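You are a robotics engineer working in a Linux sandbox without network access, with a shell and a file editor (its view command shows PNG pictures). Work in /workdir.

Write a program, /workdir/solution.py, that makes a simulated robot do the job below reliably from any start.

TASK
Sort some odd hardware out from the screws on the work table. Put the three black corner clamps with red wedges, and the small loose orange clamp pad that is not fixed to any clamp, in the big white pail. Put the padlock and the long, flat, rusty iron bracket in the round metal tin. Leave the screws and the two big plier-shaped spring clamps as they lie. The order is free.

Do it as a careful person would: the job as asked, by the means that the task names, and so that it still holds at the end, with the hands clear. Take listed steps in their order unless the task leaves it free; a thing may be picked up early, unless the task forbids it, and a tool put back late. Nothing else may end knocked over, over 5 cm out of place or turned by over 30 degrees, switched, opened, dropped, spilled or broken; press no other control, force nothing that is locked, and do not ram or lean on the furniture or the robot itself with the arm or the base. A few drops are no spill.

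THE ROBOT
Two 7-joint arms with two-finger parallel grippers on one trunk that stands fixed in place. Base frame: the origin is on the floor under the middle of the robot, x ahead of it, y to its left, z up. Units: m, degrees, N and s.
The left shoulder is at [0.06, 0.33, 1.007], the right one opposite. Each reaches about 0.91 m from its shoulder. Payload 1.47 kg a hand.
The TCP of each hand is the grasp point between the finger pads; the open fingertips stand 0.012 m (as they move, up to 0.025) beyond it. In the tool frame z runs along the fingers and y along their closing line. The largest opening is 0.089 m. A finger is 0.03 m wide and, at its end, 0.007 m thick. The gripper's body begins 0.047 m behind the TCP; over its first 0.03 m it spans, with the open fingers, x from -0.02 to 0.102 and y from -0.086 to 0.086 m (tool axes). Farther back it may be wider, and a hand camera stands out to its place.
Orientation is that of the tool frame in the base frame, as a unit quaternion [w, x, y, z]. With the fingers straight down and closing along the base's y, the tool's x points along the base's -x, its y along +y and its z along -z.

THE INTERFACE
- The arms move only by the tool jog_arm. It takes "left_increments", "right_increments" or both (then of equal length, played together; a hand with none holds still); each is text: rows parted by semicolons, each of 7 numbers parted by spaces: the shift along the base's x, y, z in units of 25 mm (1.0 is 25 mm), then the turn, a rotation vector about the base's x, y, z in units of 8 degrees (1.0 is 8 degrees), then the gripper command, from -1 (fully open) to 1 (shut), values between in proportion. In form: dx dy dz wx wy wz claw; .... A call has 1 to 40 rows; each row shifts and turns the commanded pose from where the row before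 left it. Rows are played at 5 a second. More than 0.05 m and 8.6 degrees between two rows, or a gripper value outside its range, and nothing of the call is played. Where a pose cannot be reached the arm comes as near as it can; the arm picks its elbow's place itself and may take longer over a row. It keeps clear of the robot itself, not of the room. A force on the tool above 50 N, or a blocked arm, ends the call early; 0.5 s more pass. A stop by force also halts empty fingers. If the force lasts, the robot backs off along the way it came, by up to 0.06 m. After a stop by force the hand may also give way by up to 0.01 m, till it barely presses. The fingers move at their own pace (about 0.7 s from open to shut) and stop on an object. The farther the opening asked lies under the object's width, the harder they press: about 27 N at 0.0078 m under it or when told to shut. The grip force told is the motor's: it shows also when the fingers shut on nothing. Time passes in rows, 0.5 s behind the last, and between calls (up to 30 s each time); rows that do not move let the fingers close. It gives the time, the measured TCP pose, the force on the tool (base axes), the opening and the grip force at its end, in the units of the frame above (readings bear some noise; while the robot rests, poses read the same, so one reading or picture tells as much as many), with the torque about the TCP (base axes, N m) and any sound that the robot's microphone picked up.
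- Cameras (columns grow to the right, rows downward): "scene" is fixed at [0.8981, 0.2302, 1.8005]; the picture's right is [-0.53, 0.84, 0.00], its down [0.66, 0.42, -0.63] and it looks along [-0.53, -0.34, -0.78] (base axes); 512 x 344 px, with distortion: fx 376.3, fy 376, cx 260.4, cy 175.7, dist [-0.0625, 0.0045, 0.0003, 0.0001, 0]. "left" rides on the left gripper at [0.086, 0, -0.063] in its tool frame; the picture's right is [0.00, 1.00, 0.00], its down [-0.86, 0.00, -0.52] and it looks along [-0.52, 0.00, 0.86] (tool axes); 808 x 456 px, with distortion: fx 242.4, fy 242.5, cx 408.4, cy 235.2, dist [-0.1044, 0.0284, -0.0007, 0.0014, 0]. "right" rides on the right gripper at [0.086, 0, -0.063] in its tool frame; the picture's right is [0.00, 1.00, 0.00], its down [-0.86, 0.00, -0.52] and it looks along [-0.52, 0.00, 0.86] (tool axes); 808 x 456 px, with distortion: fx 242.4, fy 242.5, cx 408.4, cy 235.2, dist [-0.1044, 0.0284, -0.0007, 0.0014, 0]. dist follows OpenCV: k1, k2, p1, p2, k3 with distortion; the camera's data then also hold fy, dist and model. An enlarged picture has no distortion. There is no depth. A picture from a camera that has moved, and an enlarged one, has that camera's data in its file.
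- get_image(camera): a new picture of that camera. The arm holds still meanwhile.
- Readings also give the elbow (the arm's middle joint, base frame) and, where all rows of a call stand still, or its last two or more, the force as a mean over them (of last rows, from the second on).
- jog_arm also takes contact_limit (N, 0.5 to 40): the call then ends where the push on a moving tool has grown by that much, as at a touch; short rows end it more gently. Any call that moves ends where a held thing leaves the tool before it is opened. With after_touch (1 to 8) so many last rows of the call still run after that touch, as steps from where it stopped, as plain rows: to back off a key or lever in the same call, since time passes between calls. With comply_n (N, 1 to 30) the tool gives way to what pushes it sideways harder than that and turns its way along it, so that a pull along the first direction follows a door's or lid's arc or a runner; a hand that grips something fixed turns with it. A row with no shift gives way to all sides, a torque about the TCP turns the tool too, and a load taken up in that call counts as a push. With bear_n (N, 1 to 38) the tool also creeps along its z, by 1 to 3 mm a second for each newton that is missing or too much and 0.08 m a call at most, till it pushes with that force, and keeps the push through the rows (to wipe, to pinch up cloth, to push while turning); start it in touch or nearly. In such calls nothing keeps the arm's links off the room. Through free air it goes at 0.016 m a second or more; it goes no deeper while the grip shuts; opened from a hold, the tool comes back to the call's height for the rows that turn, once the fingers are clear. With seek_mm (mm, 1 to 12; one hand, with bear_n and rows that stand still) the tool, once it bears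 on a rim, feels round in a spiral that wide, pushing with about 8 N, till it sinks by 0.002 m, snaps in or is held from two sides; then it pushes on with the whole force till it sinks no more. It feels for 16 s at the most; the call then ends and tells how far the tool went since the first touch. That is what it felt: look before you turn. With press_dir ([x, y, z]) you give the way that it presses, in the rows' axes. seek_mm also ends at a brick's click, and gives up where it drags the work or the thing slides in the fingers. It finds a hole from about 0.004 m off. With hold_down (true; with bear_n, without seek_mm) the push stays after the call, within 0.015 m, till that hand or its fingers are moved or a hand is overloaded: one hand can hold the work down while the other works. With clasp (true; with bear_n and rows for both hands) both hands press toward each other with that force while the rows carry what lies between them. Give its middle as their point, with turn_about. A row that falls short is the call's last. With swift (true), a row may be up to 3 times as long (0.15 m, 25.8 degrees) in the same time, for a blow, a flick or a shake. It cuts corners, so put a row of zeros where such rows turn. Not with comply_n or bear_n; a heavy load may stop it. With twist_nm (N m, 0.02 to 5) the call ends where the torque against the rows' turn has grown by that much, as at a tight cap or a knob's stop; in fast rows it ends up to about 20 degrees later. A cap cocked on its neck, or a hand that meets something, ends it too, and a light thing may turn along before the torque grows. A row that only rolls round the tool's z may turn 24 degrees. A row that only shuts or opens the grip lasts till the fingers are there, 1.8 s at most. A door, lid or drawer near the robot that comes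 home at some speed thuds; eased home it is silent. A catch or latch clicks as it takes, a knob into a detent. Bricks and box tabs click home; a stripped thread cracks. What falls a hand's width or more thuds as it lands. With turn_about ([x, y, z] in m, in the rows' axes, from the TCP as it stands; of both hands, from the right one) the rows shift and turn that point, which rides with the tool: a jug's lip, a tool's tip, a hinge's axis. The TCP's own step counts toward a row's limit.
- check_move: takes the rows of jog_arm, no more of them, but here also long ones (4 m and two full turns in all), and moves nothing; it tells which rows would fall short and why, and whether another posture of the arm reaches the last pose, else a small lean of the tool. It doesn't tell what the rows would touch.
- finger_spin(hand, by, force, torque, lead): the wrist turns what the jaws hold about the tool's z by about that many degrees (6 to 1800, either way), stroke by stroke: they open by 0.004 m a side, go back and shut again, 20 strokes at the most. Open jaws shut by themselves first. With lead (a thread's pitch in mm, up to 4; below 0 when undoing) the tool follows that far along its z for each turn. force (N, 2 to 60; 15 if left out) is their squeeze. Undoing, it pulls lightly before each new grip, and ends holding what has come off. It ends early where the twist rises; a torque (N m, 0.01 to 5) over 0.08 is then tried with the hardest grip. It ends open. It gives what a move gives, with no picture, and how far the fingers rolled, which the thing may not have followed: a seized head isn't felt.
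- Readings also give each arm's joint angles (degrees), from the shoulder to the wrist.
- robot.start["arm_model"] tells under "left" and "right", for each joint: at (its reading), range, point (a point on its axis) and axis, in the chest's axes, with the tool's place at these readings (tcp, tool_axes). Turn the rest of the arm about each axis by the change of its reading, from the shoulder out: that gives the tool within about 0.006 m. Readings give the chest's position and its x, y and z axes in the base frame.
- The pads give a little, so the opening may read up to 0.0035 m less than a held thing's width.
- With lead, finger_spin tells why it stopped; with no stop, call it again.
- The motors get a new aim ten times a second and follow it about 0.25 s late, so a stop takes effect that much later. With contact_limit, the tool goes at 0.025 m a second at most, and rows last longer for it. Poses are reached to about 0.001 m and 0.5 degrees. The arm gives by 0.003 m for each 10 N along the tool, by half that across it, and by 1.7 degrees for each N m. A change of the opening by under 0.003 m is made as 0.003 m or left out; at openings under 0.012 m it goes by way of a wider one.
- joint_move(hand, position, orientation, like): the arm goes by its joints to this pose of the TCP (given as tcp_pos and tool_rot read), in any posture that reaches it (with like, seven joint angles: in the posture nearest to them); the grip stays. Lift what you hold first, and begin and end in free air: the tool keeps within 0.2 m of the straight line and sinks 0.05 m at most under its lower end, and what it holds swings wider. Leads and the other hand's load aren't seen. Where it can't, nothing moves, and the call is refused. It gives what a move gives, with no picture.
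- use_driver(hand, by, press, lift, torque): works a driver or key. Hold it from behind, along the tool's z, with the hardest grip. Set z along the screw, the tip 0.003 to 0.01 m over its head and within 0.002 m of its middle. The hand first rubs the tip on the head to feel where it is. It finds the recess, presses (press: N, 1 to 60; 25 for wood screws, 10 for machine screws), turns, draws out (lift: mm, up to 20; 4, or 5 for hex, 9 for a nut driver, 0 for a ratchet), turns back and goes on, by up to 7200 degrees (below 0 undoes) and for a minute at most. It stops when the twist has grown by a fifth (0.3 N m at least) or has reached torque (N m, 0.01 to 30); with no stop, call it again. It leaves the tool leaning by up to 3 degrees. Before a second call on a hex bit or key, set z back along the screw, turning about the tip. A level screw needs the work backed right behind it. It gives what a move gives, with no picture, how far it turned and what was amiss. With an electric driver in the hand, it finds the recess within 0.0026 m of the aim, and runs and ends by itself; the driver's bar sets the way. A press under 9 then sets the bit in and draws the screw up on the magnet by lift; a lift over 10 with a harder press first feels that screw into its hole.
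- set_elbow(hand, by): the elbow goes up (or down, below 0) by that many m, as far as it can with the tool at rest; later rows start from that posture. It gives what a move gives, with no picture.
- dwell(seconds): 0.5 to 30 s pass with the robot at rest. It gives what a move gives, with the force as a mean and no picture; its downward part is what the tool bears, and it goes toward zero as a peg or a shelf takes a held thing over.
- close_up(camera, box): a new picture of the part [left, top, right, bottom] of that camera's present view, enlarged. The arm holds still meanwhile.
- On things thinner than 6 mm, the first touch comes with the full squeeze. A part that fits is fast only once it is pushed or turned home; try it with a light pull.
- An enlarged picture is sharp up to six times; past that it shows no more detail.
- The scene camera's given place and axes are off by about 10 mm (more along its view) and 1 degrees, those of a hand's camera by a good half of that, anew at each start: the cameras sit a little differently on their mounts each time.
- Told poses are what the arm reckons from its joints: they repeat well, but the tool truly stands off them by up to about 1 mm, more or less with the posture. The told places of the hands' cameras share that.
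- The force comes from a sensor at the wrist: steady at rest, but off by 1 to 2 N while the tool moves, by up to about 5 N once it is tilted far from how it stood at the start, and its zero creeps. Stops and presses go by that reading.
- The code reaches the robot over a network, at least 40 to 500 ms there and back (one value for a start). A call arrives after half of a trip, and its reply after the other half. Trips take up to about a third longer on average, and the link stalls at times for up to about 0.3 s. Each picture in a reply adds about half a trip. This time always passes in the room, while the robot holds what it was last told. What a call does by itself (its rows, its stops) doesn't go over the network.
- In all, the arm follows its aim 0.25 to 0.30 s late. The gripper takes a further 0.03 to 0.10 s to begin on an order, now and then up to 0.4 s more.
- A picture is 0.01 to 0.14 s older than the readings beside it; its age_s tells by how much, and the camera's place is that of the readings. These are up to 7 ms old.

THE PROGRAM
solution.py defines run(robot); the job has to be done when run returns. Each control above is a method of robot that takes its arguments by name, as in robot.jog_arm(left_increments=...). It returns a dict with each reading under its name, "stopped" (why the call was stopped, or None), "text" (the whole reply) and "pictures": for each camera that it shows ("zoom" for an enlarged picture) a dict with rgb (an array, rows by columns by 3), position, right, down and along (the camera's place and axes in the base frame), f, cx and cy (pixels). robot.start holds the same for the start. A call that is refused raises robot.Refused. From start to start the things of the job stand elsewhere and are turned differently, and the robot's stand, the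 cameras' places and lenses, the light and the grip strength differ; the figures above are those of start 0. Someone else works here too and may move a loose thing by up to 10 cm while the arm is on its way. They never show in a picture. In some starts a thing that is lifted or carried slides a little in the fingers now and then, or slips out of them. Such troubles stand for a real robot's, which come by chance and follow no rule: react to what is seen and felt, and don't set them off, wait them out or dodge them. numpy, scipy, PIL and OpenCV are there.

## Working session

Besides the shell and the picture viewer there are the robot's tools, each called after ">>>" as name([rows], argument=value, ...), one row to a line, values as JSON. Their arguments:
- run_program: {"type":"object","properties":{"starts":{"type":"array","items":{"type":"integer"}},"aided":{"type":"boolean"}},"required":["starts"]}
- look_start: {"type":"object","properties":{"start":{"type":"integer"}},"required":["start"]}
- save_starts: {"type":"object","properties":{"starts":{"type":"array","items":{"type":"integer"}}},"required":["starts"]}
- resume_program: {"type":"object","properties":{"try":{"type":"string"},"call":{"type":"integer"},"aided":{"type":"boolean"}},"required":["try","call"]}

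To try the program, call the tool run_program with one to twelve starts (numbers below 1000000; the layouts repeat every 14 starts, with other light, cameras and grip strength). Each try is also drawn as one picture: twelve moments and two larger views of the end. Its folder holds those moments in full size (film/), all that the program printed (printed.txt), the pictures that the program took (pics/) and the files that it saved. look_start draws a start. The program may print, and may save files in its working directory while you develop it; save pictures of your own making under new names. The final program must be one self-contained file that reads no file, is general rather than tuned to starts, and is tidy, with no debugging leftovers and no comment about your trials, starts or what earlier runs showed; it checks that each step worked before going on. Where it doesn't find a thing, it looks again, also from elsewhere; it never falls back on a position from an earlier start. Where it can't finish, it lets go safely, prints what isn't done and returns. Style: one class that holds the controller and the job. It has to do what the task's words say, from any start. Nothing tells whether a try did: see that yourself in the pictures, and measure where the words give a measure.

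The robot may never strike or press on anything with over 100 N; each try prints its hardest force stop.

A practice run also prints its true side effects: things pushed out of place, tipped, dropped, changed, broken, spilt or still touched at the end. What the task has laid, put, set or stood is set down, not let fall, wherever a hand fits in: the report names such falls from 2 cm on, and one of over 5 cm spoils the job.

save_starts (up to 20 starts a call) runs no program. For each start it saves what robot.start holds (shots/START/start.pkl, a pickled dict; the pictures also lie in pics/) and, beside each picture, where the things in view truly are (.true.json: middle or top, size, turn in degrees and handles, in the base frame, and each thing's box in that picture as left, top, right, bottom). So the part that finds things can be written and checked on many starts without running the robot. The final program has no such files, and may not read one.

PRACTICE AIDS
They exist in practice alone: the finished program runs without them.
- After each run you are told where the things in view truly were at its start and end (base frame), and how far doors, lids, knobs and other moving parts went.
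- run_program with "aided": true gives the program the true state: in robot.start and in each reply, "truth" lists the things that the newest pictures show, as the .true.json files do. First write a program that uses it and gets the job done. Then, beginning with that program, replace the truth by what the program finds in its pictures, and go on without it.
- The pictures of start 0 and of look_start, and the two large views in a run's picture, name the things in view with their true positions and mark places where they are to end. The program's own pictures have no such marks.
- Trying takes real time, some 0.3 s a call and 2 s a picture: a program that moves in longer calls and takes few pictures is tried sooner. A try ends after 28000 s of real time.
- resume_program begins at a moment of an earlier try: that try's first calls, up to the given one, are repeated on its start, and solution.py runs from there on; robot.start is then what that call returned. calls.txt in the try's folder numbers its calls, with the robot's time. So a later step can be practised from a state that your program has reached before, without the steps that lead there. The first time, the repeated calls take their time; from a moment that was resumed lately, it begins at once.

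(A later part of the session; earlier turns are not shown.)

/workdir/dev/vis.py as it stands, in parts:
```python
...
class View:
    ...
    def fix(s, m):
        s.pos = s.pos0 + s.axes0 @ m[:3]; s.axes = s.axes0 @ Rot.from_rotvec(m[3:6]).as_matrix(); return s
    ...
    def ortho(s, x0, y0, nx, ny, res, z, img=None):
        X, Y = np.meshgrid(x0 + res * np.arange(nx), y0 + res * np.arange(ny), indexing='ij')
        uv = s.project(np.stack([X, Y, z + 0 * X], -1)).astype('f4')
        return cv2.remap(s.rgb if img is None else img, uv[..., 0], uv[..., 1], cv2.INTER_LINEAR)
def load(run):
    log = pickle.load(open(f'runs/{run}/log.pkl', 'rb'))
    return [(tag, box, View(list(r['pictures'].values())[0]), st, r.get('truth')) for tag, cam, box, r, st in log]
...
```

View /workdir/pics/a.png

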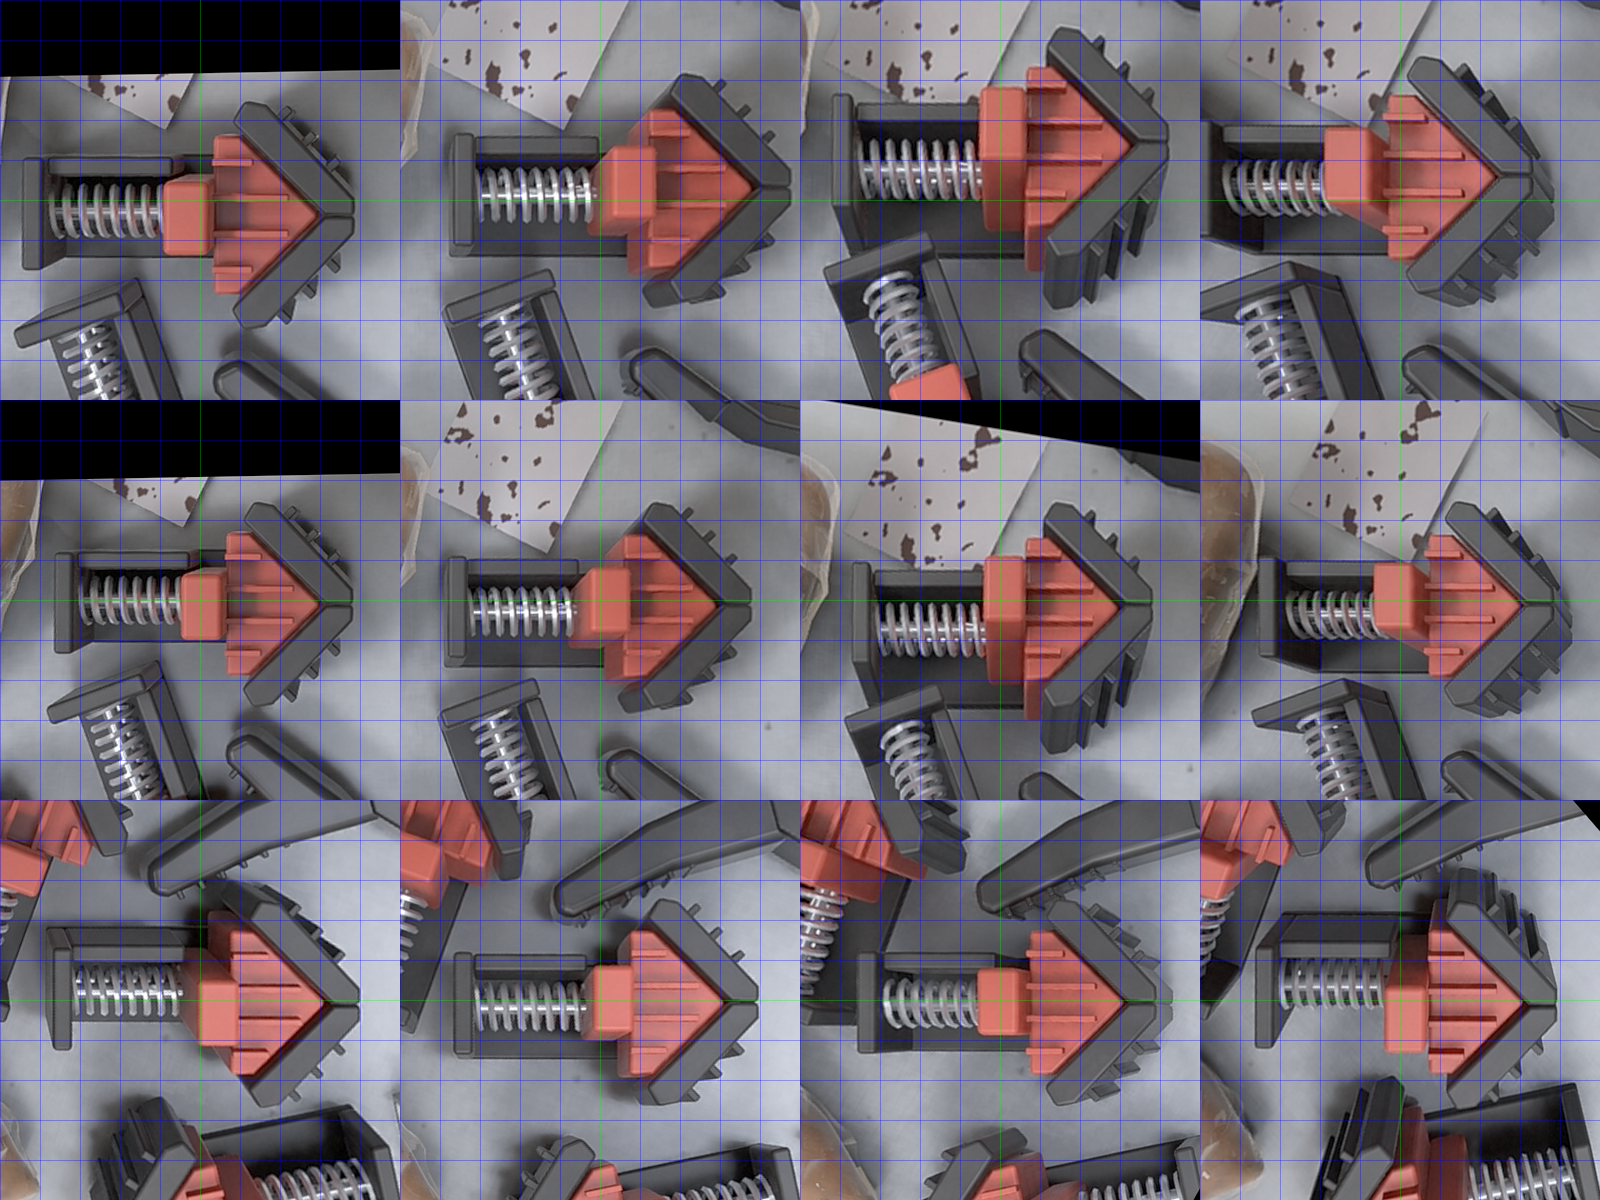

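View /workdir/pics/b.png

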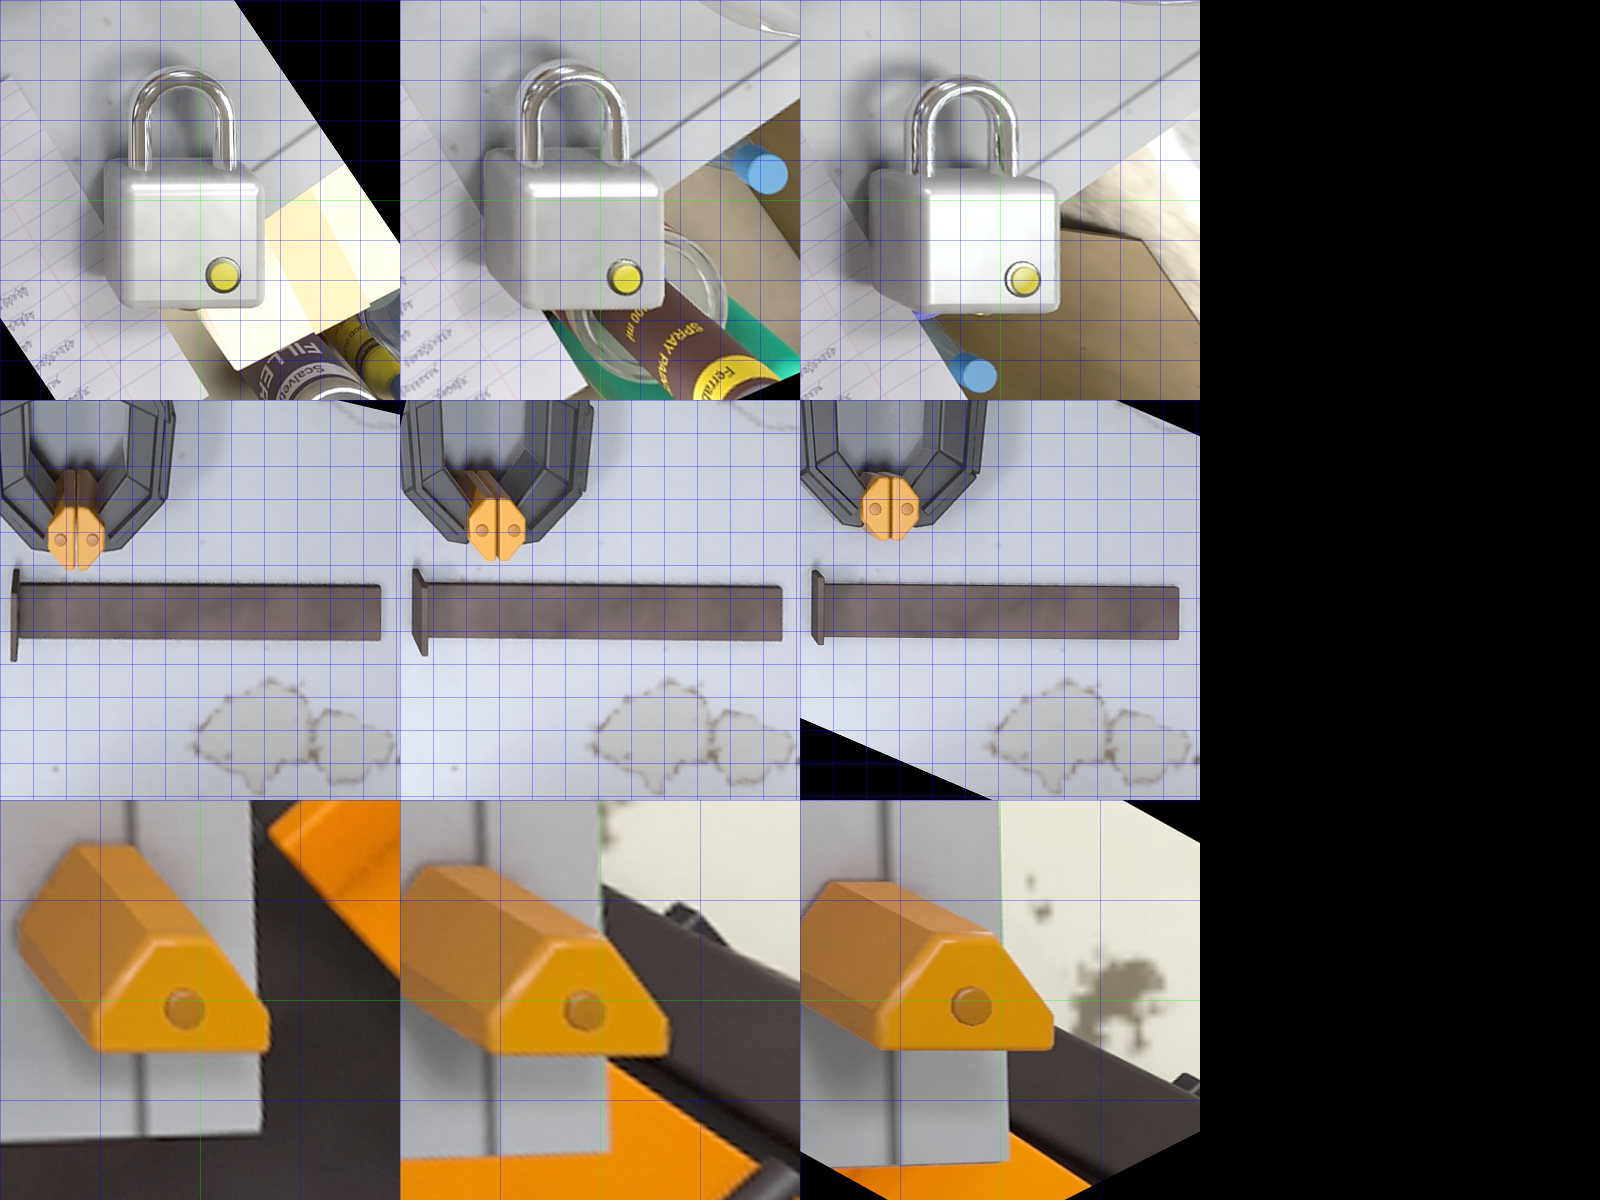

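```bash
cd /workdir; cat > dev/aided.py <<'EOF'
import pickle, time
import numpy as np
from scipy.spatial.transform import Rotation as Rot
DOWN = Rot.from_quat([0, 1, 0, 0]); SH = np.array([0.06, -0.33, 1.007]); T = 0.8
def rot_of(q): return Rot.from_quat([q[1], q[2], q[3], q[0]])
def rot(yaw, tilt=(0, 0)):
    return Rot.from_rotvec([tilt[0], tilt[1], 0], degrees=True) * Rot.from_euler('z', yaw, degrees=True) * DOWN
def tip(w): return 0.012 - 0.042 + np.sqrt(0.055 ** 2 - (0.0355 - (0.089 - w) / 2) ** 2)
def az(p): return np.degrees(np.arctan2(p[1] - SH[1], p[0] - SH[0]))
def u(a): return np.array([np.cos(np.radians(a)), np.sin(np.radians(a)), 0])
def reach(p, R):
    z = R.apply([0, 0, 1]); w = np.array(p) - 0.247 * z - SH
    along = w @ z; return np.hypot(along, np.linalg.norm(w - along * z) - 0.076)
def lean(p, least=0):
    for a in np.arange(least, 50, 1.):
        t = a * u(az(p) - 90)[:2]
        if reach(p, rot(0, t)) < 0.635: return t
    return t
class B:
    def __init__(s, robot):
        s.r = robot; s.st = robot.start; s.claw = -1; s.log = []; s.yaw = 0; s.tilt = np.zeros(2); s.truth = robot.start['truth']
    def pose(s, h='right'): return np.array(s.st[h + '_tcp_pos']), rot_of(s.st[h + '_tool_rot'])
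    def go(s, p, yaw=None, tilt=None, w=None, step=0.035, say='', **kw):
        p0, R0 = s.pose(); p = np.array(p, float)
        yaw = s.yaw if yaw is None else yaw; tilt = lean(p) if tilt is None else np.array(tilt, float)
        if w is not None: s.claw = float(np.clip(1 - 2 * w / 0.089, -1, 1))
        n = int(max(1, np.ceil(np.linalg.norm(p - p0) / step), np.ceil((abs(yaw - s.yaw) + np.linalg.norm(tilt - s.tilt)) / 7.5)))
        rows = []
        for k in range(1, n + 1):
            R = rot(s.yaw + (yaw - s.yaw) * k / n, s.tilt + (tilt - s.tilt) * k / n)
            rows.append(' '.join('%.5f' % v for v in [*((p - p0) / n / .025), *(np.degrees((R * R0.inv()).as_rotvec()) / 8), s.claw])); R0 = R
        for i in range(0, n, 40):
            s.st = s.r.jog_arm(right_increments=';'.join(rows[i:i + 40]), **kw)
            if s.st['stopped']: break
        s.yaw, s.tilt = yaw, tilt
        p1, R1 = s.pose()
        print(f"{s.st['t']:.1f} {say}", np.round(p, 4), round(yaw), np.round(tilt), 'err', np.round((p1 - p) * 1000, 1), round(np.degrees((R1 * R.inv()).magnitude()), 1), s.st['stopped'] or '', s.st['right_ft_force'], s.st['right_width'], s.st['right_gripper_force'], np.round(s.st['right_joint angles']).astype(int), {k: v for k, v in s.st.items() if 'sound' in k or 'heard' in k} or '')
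        if s.st['stopped']: print(s.st['text'].split('\n')[0], s.st['text'].split('\n')[-1])
        return s.st['stopped']
    def grip(s, w): return s.go(s.pose()[0], tilt=s.tilt, w=w, say='grip')
    def snap(s, box=None, tag='', cam='right'):
        r = s.r.get_image(camera=cam) if box is None else s.r.close_up(camera=cam, box=box)
        s.log.append((tag, cam, box, r, dict(s.st, pictures=None))); s.truth = r['truth']
        return r
    def find(s, name): return [t for t in s.truth if t['name'] == name]
    def yaw_for(s, p, a, avoid):
        opts = [y for y in a + 180 * np.arange(-4, 4) if -160 < -180 + az(p) - y < 170]
        def room(y): return min(np.linalg.norm((np.array(p) - 0.09 * u(y) - q)[:2]) - r for q, r in avoid)
        return max(opts, key=room)
    def over(s, p, w=0.089):
        q = s.pose()[0]
        s.go([q[0], q[1], max(q[2], 1.09)], w=w)
        t = np.array([p[0], p[1], 1.10]) - 0.08 * u(az(p))
        s.go(t, az(p) - 180, lean(t, 15)); s.snap(tag='over')
def run(robot):
    b = B(robot)
    p = b.pose('left')[0]; d = (np.array([0.25, 0.48, 1.30]) - p) / 14 / .025
    robot.jog_arm(left_increments=';'.join(['%.4f %.4f %.4f 0 0 0.8 -1' % tuple(d)] * 14))
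    pail = np.array(b.find('white pail')[0]['centre']); tin = np.array(b.find('sorting tin')[0]['centre'])
    avoid = [(pail, 0.075), (pail + [0.296, -0.34, 0], 0.035)]
    first = {n: [np.array(t['centre']) for t in b.find(n)] for n in ('orange clamp pad', 'padlock', 'rusty iron bracket', 'corner clamp')}
    jobs = [(n, c) for n, l in first.items() for c in (l if n != 'corner clamp' else sorted(l, key=lambda c: -c[0]))]
    for name, c in jobs:
      for attempt in range(3):
        print('=====', name, attempt)
        b.over(c)
        l = [t for t in b.find(name) if np.linalg.norm((t['centre'] - pail)[:2]) > 0.07]
        if not l: print('not seen'); break
        t = min(l, key=lambda t: np.linalg.norm(t['centre'] - c)); print(t, 'moved', np.round(t['centre'] - c, 3))
        c = np.array(t['centre']); a = t['yaw']
        if name == 'orange clamp pad': g, w0, w1, h = c, 0.012, 0.028, 0.002
        if name == 'padlock': g, w0, w1, h, a = c - 0.008 * u(a + 90), 0.037, 0.052, 0.004, a + 90
        if name == 'rusty iron bracket': g, w0, w1, h = c + 0.036 * u(a), 0.016, 0.030, 0.0
        if name == 'corner clamp': g, w0, w1, h = c - 0.013 * u(a), 0.024, 0.033, 0.002
        g = np.array([g[0], g[1], T + h + tip(w0)])
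        yaw = b.yaw_for(g, a, avoid); tl = lean(g); z = rot(yaw, tl).apply([0, 0, 1])
        b.go([g[0], g[1], 1.09] - 0.03 * u(az(g)), yaw, w=w1)
        b.go(g - 0.06 * z, yaw); b.snap(tag='pre')
        t2 = min(b.find(name) or [t], key=lambda t: np.linalg.norm(t['centre'] - c))
        if np.linalg.norm(t2['centre'] - c) > 0.003: print('MOVED', t2); continue
        if h == 0:
            b.go(g - 0.004 * z, yaw, tl, contact_limit=5, step=0.005)
            b.go(g + 0.004 * z, yaw, tl, contact_limit=3, step=0.0007, say='touch')
            f = b.st['right_ft_force'][2]
            b.go(b.pose()[0] - (0.0005 + 0.0003 * max(f, 0)) * z, yaw, tl)
        else:
            if b.go(g, yaw, tl, contact_limit=5, step=0.005): b.go(g - 0.06 * z, yaw); continue
        b.grip(0); g = b.pose()[0]; w0 = b.st['right_width']
        def held(): return b.st['right_width'] > 0.005
        b.go(g + [0, 0, 0.075] - 0.01 * u(az(g)), yaw, step=0.015); b.snap(tag='lifted'); print([t for t in b.find(name) if t['centre'][2] > 0.85])
        if not held(): print('LOST'); continue
        if name in ('orange clamp pad', 'corner clamp'):
            d = (g - pail) * [1, 1, 0]; d /= np.linalg.norm(d)
            st = np.array([pail[0] + 0.03, pail[1] - 0.17, 0.90]); y2 = az(pail) - 90 if yaw > az(pail) - 180 else az(pail) - 270
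            y2 = -90.
            if b.go(st, y2, step=0.025) or not held(): print('LOST'); continue
            if b.go([st[0], st[1], 1.05], step=0.025) or not held(): print('LOST'); continue
            if b.go([pail[0], pail[1], 1.05], step=0.025) or not held(): print('LOST'); continue
            b.go([pail[0], pail[1], 0.965] - 0.0 * u(y2), contact_limit=4, step=0.005)
            b.snap(tag='inpail'); print([t for t in b.find(name) if t['centre'][2] > 0.85])
            b.grip(w0 + 0.012); b.go([pail[0], pail[1], 1.06])
        elif name == 'padlock':
            q = np.array([tin[0], tin[1], 0.90]) - 0.004 * u(a)
            if b.go(q, step=0.025) or not held(): print('LOST'); continue
            b.go([q[0], q[1], g[2] - 0.004], contact_limit=3, step=0.002)
            b.snap(tag='intin'); print(b.find(name))
            b.grip(w0 + 0.008); b.go(q)
        else:
            ang = 42; e = u(a)  # e points to the upper end
            axis = np.cross(e, [0, 0, 1]); tl2 = ang * axis[:2]; R = Rot.from_rotvec(ang * axis, degrees=True)
            low = c - 0.0555 * e; low[2] = T
            goal = np.array([tin[0], tin[1], T + 0.004]) - 0.028 * e
            q = goal + R.apply(g - low)
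            if b.go([q[0], q[1], 0.90] , step=0.025) or not held(): print('LOST'); continue
            b.go(q + [0, 0, 0.09], yaw, tl); b.go(q + [0, 0, 0.07], yaw, tl2)
            b.go(q - [0, 0, 0.004], yaw, tl2, contact_limit=2.5, step=0.002)
            b.snap(tag='intin'); print(b.find(name))
            b.grip(w0 + 0.012); b.go(b.pose()[0] + [0, 0, 0.08], yaw, tl2)
        break
    b.over(tin); b.snap([300, 60, 520, 240], tag='end'); b.over(pail); b.snap([250, 30, 570, 300], tag='end')
    pickle.dump(b.log, open('log.pkl', 'wb'))
EOF
cp dev/aided.py solution.py
```

```text
(no output)
```

>>> run_program(starts=[0], aided=true)

```text
start 0: the program ran to its end; ended at 308 s after 149 calls; force stops 0; side effects: none; picture: runs/006_start0/film.png
truly, at the start (base frame, m): padlock middle [0.694, -0.325, 0.809], turned -35.0 degrees; sorting tin middle [0.467, -0.17, 0.829], turned -90.0 degrees; corner clamp middle [0.627, -0.195, 0.817], turned 178.0 degrees; white pail middle [0.482, 0.14, 0.9], turned -90.0 degrees; corner clamp middle [0.644, -0.138, 0.817], turned 108.0 degrees; corner clamp middle [0.694, -0.109, 0.817], turned -60.0 degrees; orange clamp pad middle [0.45, -0.335, 0.807], turned -92.0 degrees; rusty iron bracket middle [0.513, -0.029, 0.806], turned -168.0 degrees
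truly, at the end (base frame, m): padlock middle [0.469, -0.168, 0.812], turned -34.0 degrees; sorting tin middle [0.465, -0.173, 0.829], turned -90.0 degrees; corner clamp middle [0.627, -0.195, 0.817], turned 178.0 degrees; white pail middle [0.478, 0.147, 0.9], turned -91.0 degrees; corner clamp middle [0.647, -0.136, 0.817], turned 108.0 degrees; corner clamp middle [0.694, -0.109, 0.817], turned -59.0 degrees; orange clamp pad middle [0.443, 0.163, 0.811], turned -49.0 degrees; rusty iron bracket middle [0.515, -0.034, 0.806], turned -166.0 degrees; tuck tab middle [0.468, 0.26, 0.884], turned to 70.0 degrees (shut 5.0, open 100.0); small carton lid middle [0.494, 0.271, 0.87], turned to 158.0 degrees (shut 0.0, open 200.0); side flap middle [0.557, 0.245, 0.872], turned to 112.0 degrees (shut 0.0, open 200.0); bagged 30 mm crystal button middle [0.582, 0.079, 0.804], turned -90.0 degrees; small clear bag middle [0.583, 0.079, 0.802]; side flap middle [0.434, 0.323, 0.865], turned to 72.0 degrees (shut 0.0, open 200.0); 30 mm crystal button middle [0.591, 0.126, 0.806], turned -96.0 degrees; 30 mm crystal button middle [0.623, 0.089, 0.804], turned -93.0 degrees
truly, parts that move: tuck tab turns from 5 (shut) to 100 (open) degrees: 68 at the start, 68 to 68 on the way, 68 at the end; tuck tab turns from 5 (shut) to 100 (open) degrees: 72 at the start, 72 to 72 on the way, 72 at the end; green door curtain turns from -1 (shut) to 80 (open) degrees: 0.7 at the start, 0.7 to 0.7 on the way, 0.7 at the end; clamp handle turns from 0 (shut) to 46 (open) degrees: -0 at the start, -0 to -0 on the way, -0 at the end; red clamp wedge slides from 0 (shut) to 20 (open) mm: -0 at the start, -0 to -0 on the way, -0 at the end; clamp handle turns from 0 (shut) to 46 (open)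 degrees: -0 at the start, -0 to -0 on the way, -0 at the end; tuck tab turns from 5 (shut) to 100 (open) degrees: 68 at the start, 68 to 70 on the way, 70 at the end; clamp handle turns from 0 (shut) to 46 (open) degrees: -0 at the start, -0 to -0 on the way, -0 at the end
 0.2  [0.0, 0.2, -0.1] 0.0328 0.0 [ 26  29 -16  92   9  60  10] 
284.8  [ 0.64   -0.1955  0.8269] -182 [ 0. -0.] err [ 0.3  0.1 28.4] 0.3 stopped in row 9 (right hand): the force on the tool changed by as much as was asked; the commanded pose now lies on the row's line, as far along as the tool got [-0.1, -0.1, 0.6] 0.0328 0.0 [ 26  31 -15  94  10  56   9] 
t: 284.8 stopped in row 9 (right hand): the force on the tool changed by as much as was asked; the commanded pose now lies on the row's line, as far along as the tool got
285.9  [ 0.64   -0.1955  0.8869] -182 [ 0. -0.] err [-0.6  0.7  0.1] 0.5  [0.0, -0.1, 0.0] 0.0328 0.0 [ 26  29 -16  92   8  60  10] 
===== corner clamp 2
287.9  [ 0.6394 -0.1948  1.09  ] -182 [ 0. -0.] err [-0.4 -0.6  0. ] 0.3  [-0.5, 0.1, -0.3] 0.0885 0.0 [ 23  28 -15  60   7  93  11] 
289.8  [ 0.5492 -0.2135  1.1   ] -167 [  3. -15.] err [-0.3  0.  -0.6] 0.2  [-0.3, 0.7, 0.1] 0.0885 0.1 [ 28  -8 -13 108  -2  64   2] 
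{'name': 'corner clamp', 'centre': [0.627, -0.195, 0.817], 'size': [0.076, 0.052, 0.034], 'yaw': 178.0, 'tilt': 0, 'foot_top_z': [0.8, 0.834]} moved [0. 0. 0.]
291.9  [ 0.6108 -0.2022  1.09  ] -182 [ 0. -0.] err [1.  0.2 0.1] 0.4  [0.2, 0.1, -0.5] 0.0333 0.1 [ 24  20 -15  72   5  89  12] 
294.1  [ 0.64   -0.1955  0.8869] -182 [ 0. -0.] err [-0.8  0.4 -0.8] 0.3  [0.0, -0.1, -0.5] 0.0333 0.1 [ 26  29 -16  92   9  60  10] 
296.9  [ 0.64   -0.1955  0.8269] -182 [ 0. -0.] err [ 0.5  0.6 28.5] 0.3 stopped in row 9 (right hand): the force on the tool changed by as much as was asked; the commanded pose now lies on the row's line, as far along as the tool got [0.4, 0.0, 0.9] 0.0333 0.1 [ 25  32 -15  94  10  56   9] 
t: 296.9 stopped in row 9 (right hand): the force on the tool changed by as much as was asked; the commanded pose now lies on the row's line, as far along as the tool got
298.0  [ 0.64   -0.1955  0.8869] -182 [ 0. -0.] err [-0.2  0.1  0.4] 0.3  [0.0, -0.1, 0.4] 0.0333 0.1 [ 26  29 -15  92   8  60  10] 
300.1  [ 0.6398 -0.1954  1.09  ] -182 [ 0. -0.] err [-0.1  0.  -0.2] 0.6  [0.3, 0.2, 0.0] 0.0887 0.0 [ 23  27 -15  61   7  92  12] 
302.7  [ 0.3925 -0.1993  1.1   ] -159 [  5. -14.] err [ 0.5 -0.4 -0.1] 0.3  [-0.1, 1.1, 0.1] 0.0887 0.1 [ 32 -36  -8 131  -6  70   5] 
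304.6  [ 0.393  -0.1997  1.0999] -159 [ 0. -0.] err [-0.4  0.1  0.8] 0.2  [-0.1, 0.0, 0.0] 0.0887 0.1 [ 33 -24  -9 118  -4  86   4] 
307.1  [0.4286 0.0805 1.1   ] -132 [ 11. -10.] err [-0.2  0.2 -0.8] 0.6  [-0.5, 0.6, 0.2] 0.0887 0.1 [44  3  4 96  0 66  0]
```

```bash
cd /workdir; sed -e 's/; the commanded pose now.*as the tool got//' -e 's/the force on the tool changed by as much as was asked/TOUCH/' runs/006_start0/printed.txt | grep -v '^t:' | cut -c1-190 | head -100
```

```text
===== orange clamp pad 0
4.5  [ 0.2425 -0.2083  1.3112] 0 [ 0. -0.] err [0. 0. 0.] 0.3  [-0.1, -0.2, 0.2] 0.0887 0.1 [  56  -28  -10   80   -6  127 -136] 
10.7  [ 0.37  -0.334  1.1  ] -181 [ -0. -15.] err [-0.2 -1.3  0.1] 0.3  [0.5, 0.9, -0.4] 0.0887 0.0 [ -3 -45   1 137   1  74  -2] 
{'name': 'orange clamp pad', 'centre': [0.45, -0.335, 0.807], 'size': [0.018, 0.012, 0.014], 'yaw': -92.0, 'tilt': 0, 'foot_top_z': [0.8, 0.814]} moved [0. 0. 0.]
14.9  [ 0.42   -0.3346  1.09  ] -272 [-0. -0.] err [-0.9 -0.6  0.5] 0.2  [-0.5, -0.4, -0.5] 0.0275 0.1 [-26 -25  19 119   8  84  83] 
17.0  [ 0.45   -0.335   0.8869] -272 [-0. -0.] err [-1.  -0.4 -0.4] 0.3  [0.0, -0.1, -0.1] 0.0275 0.0 [-25 -10  24 141   5  48  87] 
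20.5  [ 0.45   -0.335   0.8269] -272 [-0. -0.] err [ 0.7 -0.1  0.1] 0.3  [-0.2, 0.0, 0.1] 0.0275 0.0 [-26  -1  25 144   1  37  91] 
22.0 grip [ 0.4507 -0.3351  0.827 ] -272 [-0. -0.] err [ 0.  -0.1 -0.1] 0.3  [0.1, -0.1, -0.3] 0.012 26.7 [-26  -1  25 144   1  37  90] 
24.0  [ 0.4407 -0.3351  0.9019] -272 [-0. -0.] err [-0.5 -0.  -0.3] 0.3  [-0.1, -0.3, -0.3] 0.012 27.0 [-24 -13  23 141   7  51  86] 
[{'name': 'orange clamp pad', 'centre': [0.44, -0.336, 0.882], 'size': [0.018, 0.012, 0.014], 'yaw': -92.0, 'tilt': 0, 'foot_top_z': [0.875, 0.889]}]
30.1  [ 0.512 -0.03   0.9  ] -90 [ 0. -0.] err [ 1.2  0.5 -0.9] 0.2  [0.1, 0.1, 0.2] 0.012 26.8 [ -3  23  42 105 -18  59 -44] 
32.3  [ 0.512 -0.03   1.05 ] -90 [ 0. -0.] err [-0.3 -0.6  0. ] 0.4  [-0.1, -0.1, -0.4] 0.012 26.9 [ -3  16  44  88 -11  80 -49] 
34.6  [0.482 0.14  1.05 ] -90 [ 0. -0.] err [ 0.2 -0.5  0.2] 0.1  [0.0, -0.1, -0.3] 0.012 26.9 [ 28  40  40  52 -25  94 -31] 
39.0  [0.482 0.14  0.965] -90 [ 0. -0.] err [ 0.3 -0.6  1. ] 0.2  [0.0, -0.4, 0.1] 0.012 27.6 [ 21  40  42  70 -26  79 -28] 
[{'name': 'orange clamp pad', 'centre': [0.483, 0.139, 0.946], 'size': [0.018, 0.012, 0.014], 'yaw': 90.0, 'tilt': 0, 'foot_top_z': [0.939, 0.953]}]
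40.9 grip [0.4823 0.1394 0.966 ] -90 [ 0. -0.] err [-0.1  0.  -0.4] 0.1  [0.0, 0.0, 0.1] 0.024 0.1 [ 21  40  42  70 -26  79 -28] {'heard': 'thud'}
42.2  [0.482 0.14  1.06 ] -90 [ 0. -0.] err [ 0.4  0.3 -0.3] 0.4  [0.4, -0.2, -0.7] 0.024 0.1 [ 30  42  40  47 -26  97 -32] 
===== padlock 0
43.7  [0.4824 0.1403 1.09  ] -90 [ 2. -2.] err [-0.6  0.3  0.6] 0.2  [0.1, 0.3, -0.2] 0.0887 0.1 [ 29  40  41  47 -26  97 -32] 
47.3  [ 0.614  -0.3256  1.1   ] -180 [  0. -15.] err [-0.2  0.4  0.2] 0.4  [0.4, 0.9, 0.2] 0.0887 0.1 [-17   3  18  97  -1  66   0] 
{'name': 'padlock', 'centre': [0.694, -0.325, 0.809], 'size': [0.038, 0.062, 0.017], 'yaw': -35.0, 'tilt': 0, 'foot_top_z': [0.8, 0.817]} moved [0. 0. 0.]
52.2  [ 0.6594 -0.3315  1.09  ] -305 [-0. -0.] err [-0.5  0.7  0.6] 0.4  [-0.1, -0.1, -0.6] 0.052 0.0 [ -6  29   9  57  -4  94 127] 
54.3  [ 0.6894 -0.3316  0.8882] -305 [-0. -0.] err [-0.  -0.5  0.7] 0.3  [0.0, -0.1, -0.2] 0.052 0.1 [ -7  36   9  81  -6  64 128] 
58.0  [ 0.6894 -0.3316  0.8282] -305 [-0. -0.] err [ 0.3 -0.9 -1. ] 0.4  [0.3, 0.0, 0.2] 0.052 0.0 [ -6  40   8  85  -6  56 129] 
59.5 grip [ 0.6897 -0.3325  0.8272] -305 [-0. -0.] err [0.2 0.  0.5] 0.5  [0.3, -0.5, -0.3] 0.038 26.9 [ -6  39   8  85  -6  56 128] 
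61.5  [ 0.6799 -0.3325  0.9027] -305 [-0. -0.] err [-0.8  0.7 -0.9] 0.4  [-0.8, -0.3, -1.4] 0.038 27.2 [ -6  33   8  83  -4  65 128] 
[{'name': 'padlock', 'centre': [0.685, -0.325, 0.884], 'size': [0.038, 0.062, 0.017], 'yaw': -35.0, 'tilt': 1, 'foot_top_z': [0.875, 0.893]}]
65.0  [ 0.4647 -0.1733  0.9   ] -305 [ 0. -0.] err [ 0.1 -0.3  0.2] 0.3  [0.1, 0.1, -1.1] 0.038 27.3 [  5  -2  16 131   0  51 146] 
72.7  [ 0.4647 -0.1733  0.8237] -305 [ 0. -0.] err [ 0.2 -0.5 10.5] 0.6 stopped in row 35 (right hand): TOUCH [0.0, 0.6, -0.1] 0.038 26.9 [  6   5  16 135  -2  39 148] 
[{'name': 'padlock', 'centre': [0.47, -0.166, 0.815], 'size': [0.038, 0.062, 0.017], 'yaw': -34.0, 'tilt': 0, 'foot_top_z': [0.807, 0.824]}]
74.5 grip [ 0.4649 -0.1738  0.8342] -305 [ 0. -0.] err [ 0.5 -0.1  2.1] 0.3  [-0.2, -0.5, 4.8] 0.044 0.1 [  6   5  16 135  -2  40 148] 
75.8  [ 0.4647 -0.1733  0.9   ] -305 [ 0. -0.] err [-1.3  0.5 -1.6] 0.3  [0.0, -0.5, 0.2] 0.0465 0.1 [  6  -2  16 131   1  51 146] 
===== rusty iron bracket 0
78.0  [ 0.4634 -0.1728  1.09  ] -305 [ 0. -0.] err [ 1.  -0.2 -0.4] 0.3  [-0.2, 0.2, 0.0] 0.0887 0.0 [  5  -9  15 106   2  82 144] 
83.5  [ 0.4464 -0.0733  1.1   ] -146 [  8. -12.] err [-1.3  1.4 -0.8] 0.4  [0.2, 0.3, 0.2] 0.0887 0.0 [ 24 -15   8 115   3  65  -2] 
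{'name': 'rusty iron bracket', 'centre': [0.513, -0.029, 0.806], 'size': [0.111, 0.02, 0.012], 'yaw': -168.0, 'tilt': 0, 'foot_top_z': [0.8, 0.812]} moved [0. 0. 0.]
89.5  [ 0.4532 -0.0537  1.09  ] 12 [ 0. -0.] err [-1.1  0.4  0.2] 0.4  [0.0, 0.2, -0.1] 0.0295 0.1 [  32    0    3   96    0   83 -157] 
91.4  [ 0.4778 -0.0365  0.885 ] 12 [ 0. -0.] err [ 0.5  0.4 -0.9] 0.3  [0.1, 0.0, 0.0] 0.0295 0.0 [  31   13    4  114   -1   52 -156] 
94.9  [ 0.4778 -0.0365  0.829 ] 12 [ 0. -0.] err [0.2 0.3 0.6] 0.3  [0.1, -0.1, -0.1] 0.0295 0.1 [  34   18    1  118    0   44 -157] 
97.2 touch [ 0.4778 -0.0365  0.821 ] 12 [ 0. -0.] err [0.4 0.5 4.4] 0.3 stopped in row 7 (right hand): TOUCH [-0.4, -0.4, 0.4] 0.0295 0.1 [  34   19    1  118    0   44 -157] 
98.2  [ 0.4782 -0.036   0.826 ] 12 [ 0. -0.] err [ 0.1  0.1 -0.6] 0.3  [-0.3, -0.1, 0.2] 0.0295 0.0 [  34   19    1  118    0   44 -157] 
99.1 grip [ 0.4783 -0.0359  0.8254] 12 [ 0. -0.] err [0.1 0.  1.5] 0.3  [0.4, 0.0, 1.7] 0.0 21.2 [  34   18    1  118    0   43 -157] 
100.3  [ 0.4702 -0.0417  0.9019] 12 [ 0. -0.] err [  4.    3.4 -48. ] 0.3 stopped in row 3 (right hand): the held thing left the tool; the commanded pose is now the measured one [-0.2, -0.3,
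[]
LOST
===== rusty iron bracket 1
102.9  [ 0.4742 -0.0383  1.09  ] 12 [ 0. -0.] err [-0.2 -0.6  0. ] 0.2  [-0.1, 0.0, -0.3] 0.0887 0.0 [  32    6    3   90    0   84 -157] 
108.4  [ 0.4464 -0.0733  1.1   ] -146 [  8. -12.] err [-1.4  1.3 -1. ] 0.2  [0.1, 0.9, -0.1] 0.0887 0.1 [ 24 -15   8 115   3  65  -2] 
{'name': 'rusty iron bracket', 'centre': [0.513, -0.03, 0.806], 'size': [0.111, 0.02, 0.012], 'yaw': -167.0, 'tilt': 0, 'foot_top_z': [0.8, 0.812]} moved [ 0.    -0.001  0.   ]
114.3  [ 0.4533 -0.0553  1.09  ] 13 [ 0. -0.] err [-0.2 -0.4 -0.1] 0.3  [0.4, 0.0, -0.3] 0.0295 0.0 [  33    0    2   97    0   83 -158] 
116.5  [ 0.4779 -0.0381  0.885 ] 13 [ 0. -0.] err [-0.5  0.1 -0.9] 0.3  [0.3, 0.1, -0.4] 0.0295 0.1 [  37   13   -2  115    1   52 -158] 
120.0  [ 0.4779 -0.0381  0.829 ] 13 [ 0. -0.] err [-0.3 -0.1 -0.1] 0.3  [-0.2, -0.4, -0.3] 0.0295 0.0 [  36   18   -1  118    0   44 -159] 
122.4 touch [ 0.4779 -0.0381  0.821 ] 13 [ 0. -0.] err [0.1 0.4 4.4] 0.4 stopped in row 8 (right hand): TOUCH [-0.3, -0.3, 0.2] 0.0295 0.2 [  36   18   -1  118    0   43 -159] 
123.3  [ 0.478  -0.0377  0.826 ] 13 [ 0. -0.] err [-0.8 -0.2 -0.5] 0.5  [-0.4, -0.2, 0.3] 0.0295 0.1 [  36   18   -1  119    0   43 -158] 
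124.3 grip [ 0.4772 -0.0379  0.8255] 13 [ 0. -0.] err [ 0.  -0.5  1.6] 0.4  [-0.6, -0.4, 1.7] 0.0 20.9 [  36   18   -1  118    0   44 -158] 
125.4  [ 0.469  -0.0441  0.9021] 13 [ 0. -0.] err [  5.1   4.2 -50.2] 0.3 stopped in row 3 (right hand): the held thing left the tool; the commanded pose is now the measured one [-0.5, -0.4,
[]
LOST
===== rusty iron bracket 2
127.9  [ 0.4741 -0.0399  1.09  ] 13 [ 0. -0.] err [ 0.7 -0.4 -0.6] 0.2  [0.4, -0.1, -0.1] 0.0887 0.1 [  34    6    1   90    0   84 -158] 
133.4  [ 0.4463 -0.0742  1.1   ] -146 [  8. -13.] err [-0.5  0.3 -0.6] 0.4  [-0.2, 0.6, 0.3] 0.0887 0.0 [ 30 -15   3 116   2  64  -1] 
{'name': 'rusty iron bracket', 'centre': [0.514, -0.032, 0.806], 'size': [0.111, 0.02, 0.012], 'yaw': -167.0, 'tilt': 0, 'foot_top_z': [0.8, 0.812]} moved [ 0.001 -0.002  0.   ]
139.3  [ 0.4543 -0.0572  1.09  ] 13 [ 0. -0.] err [0.4 0.7 0.2] 0.5  [-0.1, -0.4, -0.2] 0.0295 0.1 [  37    0   -2   97    0   83 -159] 
141.3  [ 0.4789 -0.0401  0.885 ] 13 [ 0. -0.] err [ 0.4 -0.4  0. ] 0.2  [-0.1, 0.4, 0.0] 0.0295 0.1 [  36   13   -1  115    0   52 -158] 
144.8  [ 0.4789 -0.0401  0.829 ] 13 [ 0. -0.] err [-0.5 -1.1 -0.6] 0.2  [-0.3, -0.3, -0.1] 0.0295 0.0 [  38   18   -4  118    2   44 -160] 
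147.0 touch [ 0.4789 -0.0401  0.821 ] 13 [ 0. -0.] err [0.2 0.6 4.6] 0.2 stopped in row 7 (right hand): TOUCH [-0.2, -0.3, 0.6] 0.0295 0.1 [  38   19   -4  118    2   44 -159] 
148.0  [ 0.4791 -0.0395  0.8263] 13 [ 0. -0.] err [-0.9 -0.4 -0.7] 0.7  [-0.1, -0.2, 0.0] 0.0295 0.2 [  38   18   -4  119    2   43 -160] 
149.5 grip [ 0.4782 -0.0399  0.8256] 13 [ 0. -0.] err [ 0.8 -0.3  1.4] 0.4  [-0.2, -0.2, 2.2] 0.0 21.4 [  38   18   -4  118    2   44 -160] 
150.6  [ 0.4708 -0.0459  0.902 ] 13 [ 0. -0.] err [  5.5   3.7 -49.6] 0.3 stopped in row 3 (right hand): the held thing left the tool; the commanded pose is now the measured one [-0.3, -0.3,
[]
LOST
===== corner clamp 0
153.1  [ 0.4763 -0.0422  1.09  ] 13 [ 0. -0.] err [ 0.1  0.  -0.5] 0.2  [0.0, 0.1, -0.5] 0.0887 0.1 [  36    6   -2   90    0   84 -158] 
159.0  [ 0.6185 -0.1353  1.1   ] -161 [  5. -14.] err [ 1.1 -0.9  0. ] 0.4  [0.0, 0.0, 0.0] 0.0887 0.0 [ 36  11 -20  87   4  68  -3] 
{'name': 'corner clamp', 'centre': [0.694, -0.109, 0.817], 'size': [0.076, 0.052, 0.034], 'yaw': -60.0, 'tilt': 0, 'foot_top_z': [0.8, 0.834]} moved [0. 0. 0.]
163.1  [ 0.6594 -0.1082  1.09  ] -60 [ 1. -4.] err [ 0.5  0.1 -0.7] 0.2  [-0.1, 0.0, 0.4] 0.0333 0.0 [  22   37   -4   46    3   93 -101] 
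165.4  [ 0.6875 -0.0977  0.8869] -60 [ 0. -0.] err [-0.4  0.4  0.2] 0.3  [0.2, -0.1, -0.4] 0.0333 0.0 [  23   45   -5   64    4   71 -101] 
168.6  [ 0.6875 -0.0977  0.8269] -60 [ 0. -0.] err [ 0.6  0.7 24.4] 0.3 stopped in row 11 (right hand): TOUCH [-0.1, 0.0, 0.4] 0.0333 0.3 [  23   47   -4   67    3   66 -101] 
169.8  [ 0.6875 -0.0977  0.8869] -60 [ 0. -0.] err [-1.  -0.6  0.4] 0.4  [-0.2, 0.2, -0.3] 0.0333 0.2 [  23   44   -4   66    3   69 -102] 
===== corner clamp 1
172.5  [ 0.6865 -0.0983  1.09  ] -60 [ 3. -9.] err [ 0.1  0.3 -1. ] 0.4  [0.0, 0.1, 0.0] 0.0887 0.0 [  22   37   -3   48    2   85 -101] 
177.1  [ 0.6185 -0.1353  1.1   ] -161 [  5. -14.] err [ 1.2 -0.5 -0.2] 0.3  [0.0, 0.4, -0.2] 0.0887 0.1 [ 32  11 -14  86   3  68  -2] 
{'name': 'corner clamp', 'centre': [0.694, -0.109, 0.817], 'size': [0.076, 0.052, 0.034], 'yaw': -60.0, 'tilt': 0, 'foot_top_z': [0.8, 0.834]} moved [0. 0. 0.]
181.2  [ 0.6594 -0.1082  1.09  ] -60 [ 1. -4.] err [-1.3 -0.4 -1. ] 0.3  [-1.1, 0.1, -0.9] 0.0333 0.0 [  22   36   -3   48    2   93 -101] 
183.9  [ 0.6875 -0.0977  0.8869] -60 [ 0. -0.] err [-0.1  0.2  1.6] 0.3  [-0.1, 0.0, 0.0] 0.0333 0.1 [  23   45   -4   65    3   70 -101] 
187.1  [ 0.6875 -0.0977  0.8269] -60 [ 0. -0.] err [ 0.6 -0.1 24.5] 0.2 stopped in row 10 (right hand): TOUCH [-0.5, -0.3, 0.9] 0.0333 0.3 [  23   47   -4   68    3   66 -101] 
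189.0  [ 0.6875 -0.0977  0.8869] -60 [ 0. -0.] err [ 0.2 -0.2 -0.2] 0.5  [-0.1, -0.3, -0.2] 0.0333 0.0 [  22   45   -3   65    3   70 -101] 
===== corner clamp 2
191.0  [ 0.6877 -0.0979  1.09  ] -60 [ 3. -9.] err [ 0.  -0.1 -1.4] 0.3  [0.3, 0.4, -1.0] 0.0887 0.1 [  21   37   -2   47    2   86 -100] 
194.8  [ 0.6185 -0.1353  1.1   ] -161 [  5. -14.] err [-0.2 -0.3  1.1] 0.2  [0.2, 0.6, -0.2] 0.0887 0.0 [ 31  11 -14  87   3  68  -2] 
{'name': 'corner clamp', 'centre': [0.694, -0.109, 0.817], 'size': [0.076, 0.052, 0.034], 'yaw': -60.0, 'tilt': 0, 'foot_top_z': [0.8, 0.834]} moved [0. 0. 0.]
198.9  [ 0.6594 -0.1082  1.09  ] -60 [ 1. -4.] err [-0.1 -0.2  1.4] 0.2  [0.3, 0.2, 0.9] 0.0328 0.1 [  22   36   -3   47    2   93 -100] 
201.7  [ 0.6875 -0.0977  0.8869] -60 [ 0. -0.] err [-0.7  0.4  0.6] 0.2  [-0.2, -0.3, 0.1] 0.0328 0.1 [  23   45   -4   65    3   70 -101] 
204.9  [ 0.6875 -0.0977  0.8269] -60 [ 0. -0.] err [ 0.4  1.  24.4] 0.2 stopped in row 10 (right hand): TOUCH [-0.3, -0.1, 0.4] 0.0328 0.4 [  23   47   -4   67    3   66 -101] 
206.8  [ 0.6875 -0.0977  0.8869] -60 [ 0. -0.] err [-0.1 -0.9 -1.5] 0.2  [0.1, -0.1, -0.1] 0.0328 0.1 [  22   45   -3   65    2   70 -101] 
===== corner clamp 0
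208.9  [ 0.6874 -0.0986  1.09  ] -60 [ 3. -9.] err [-0.3  0.3  0.7] 0.4  [-0.4, 0.4, 0.3] 0.0887 0.0 [  21   37   -2   47    1   86 -101] 
212.8  [ 0.568 -0.163  1.1  ] -162 [  5. -14.] err [ 1.   0.2 -0.6] 0.2  [-0.3, 0.1, 0.3] 0.0887 0.1 [ 29  -1 -10 101   0  65   0] 
{'name': 'corner clamp', 'centre': [0.646, -0.137, 0.817], 'size': [0.076, 0.052, 0.034], 'yaw': 108.0, 'tilt': 0, 'foot_top_z': [0.8, 0.834]} moved [0.002 0.001 0.   ]
216.7  [ 0.6213 -0.1581  1.09  ] -72 [ 0. -0.] err [-0.5 -0.5  0.3] 0.6  [0.0, 0.5, 0.1] 0.0333 0.1 [ 23  24  -8  65   3  91 -93] 
```

```bash
cd /workdir; python3 - <<'EOF'
s=open('dev/aided.py').read()
head=s[:s.index('def run(robot)')]
open('dev/ahead.py','w').write(head)
open('solution.py','w').write(head+'''
def run(robot):
    b = B(robot)
    p = b.pose('left')[0]; d = (np.array([0.25, 0.48, 1.30]) - p) / 14 / .025
    robot.jog_arm(left_increments=';'.join(['%.4f %.4f %.4f 0 0 0.8 -1' % tuple(d)] * 14))
    name = 'rusty iron bracket'
    b.go([0.45, -0.1, 1.1], -10)
    for mode, F in [('strip', 2), ('strip', 5), ('strip', 10), ('strip', 18), ('plate', 0)]:
        t = b.find(name)[0]; print('=====', mode, F, t)
        c = np.array(t['centre']); a = t['yaw']
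        if mode == 'strip':
            g = c + 0.030 * u(a); g[2] = 0.8247; yaw = a + 180
            b.go(g + [0, 0, 0.04], yaw, w=0.03); b.go(g + [0, 0, 0.002])
            b.st = robot.jog_arm(right_increments=';'.join(['0 0 0 0 0 0 %.3f' % b.claw] * 5), bear_n=F)
            print('bear', b.pose()[0], b.st['right_ft_force'], b.st['text'].split('\\n')[-1], b.st['t'])
            b.snap([300, 250, 520, 400])
            b.claw = 1
            b.st = robot.jog_arm(right_increments=';'.join(['0 0 0 0 0 0 1'] * 5), bear_n=F)
            print('shut', b.pose()[0], b.st['right_ft_force'], b.st['right_width'], b.st['t'])
        else:
            g = c - 0.0545 * u(a) - 0.006 * u(a + 90); g[2] = 0.8247 + 0.004; yaw = a + 90
            b.go(g + [0, 0, 0.25], w=0.014); b.go(g + [0, 0, 0.25], -260); b.go(g + [0, 0, 0.04], -258); b.go(g, contact_limit=3, step=0.003); b.grip(0)
        g = b.pose()[0]
        b.go(g + [0, 0, 0.04], step=0.008); b.snap([300, 200, 520, 400]); print(b.find(name))
        if b.st['right_width'] > 0.001:
            b.go(g + [0, 0, 0.08], tilt=-40 * u(a + 90)[:2]); b.snap([300, 200, 520, 400]); print(b.find(name))
            b.go(g + [0, 0, 0.04], tilt=(0, 0))
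            b.go(g, contact_limit=3, step=0.003)
        b.grip(0.03 if mode == 'strip' else 0.012); b.go(g + [0, 0, 0.04]); b.snap()
''')
EOF
cat > dev/t4.py <<'EOF'
import sys; sys.path.insert(0,'dev')
from vis import *
L=load('005_start0'); m=np.load('dev/m0.npy')
V=[v.fix(m) for tag,box,v,st,_ in L if tag=='clamps']
ims=[]
for v in (V[1],V[2]):
    im=v.ortho(0.57,-0.25,720,840,0.00025,0.829); im=(255*(im/255.)**0.7).astype('u1')
    im[::40]=im[::40]*0.7+np.array([0,0,76]); im[:,::40]=im[:,::40]*0.7+np.array([0,0,76]); ims.append(im)
cv2.imwrite('pics/a.png',np.hstack(ims)[...,::-1])
EOF
python3 dev/t4.py
```

```text
(no output)
```

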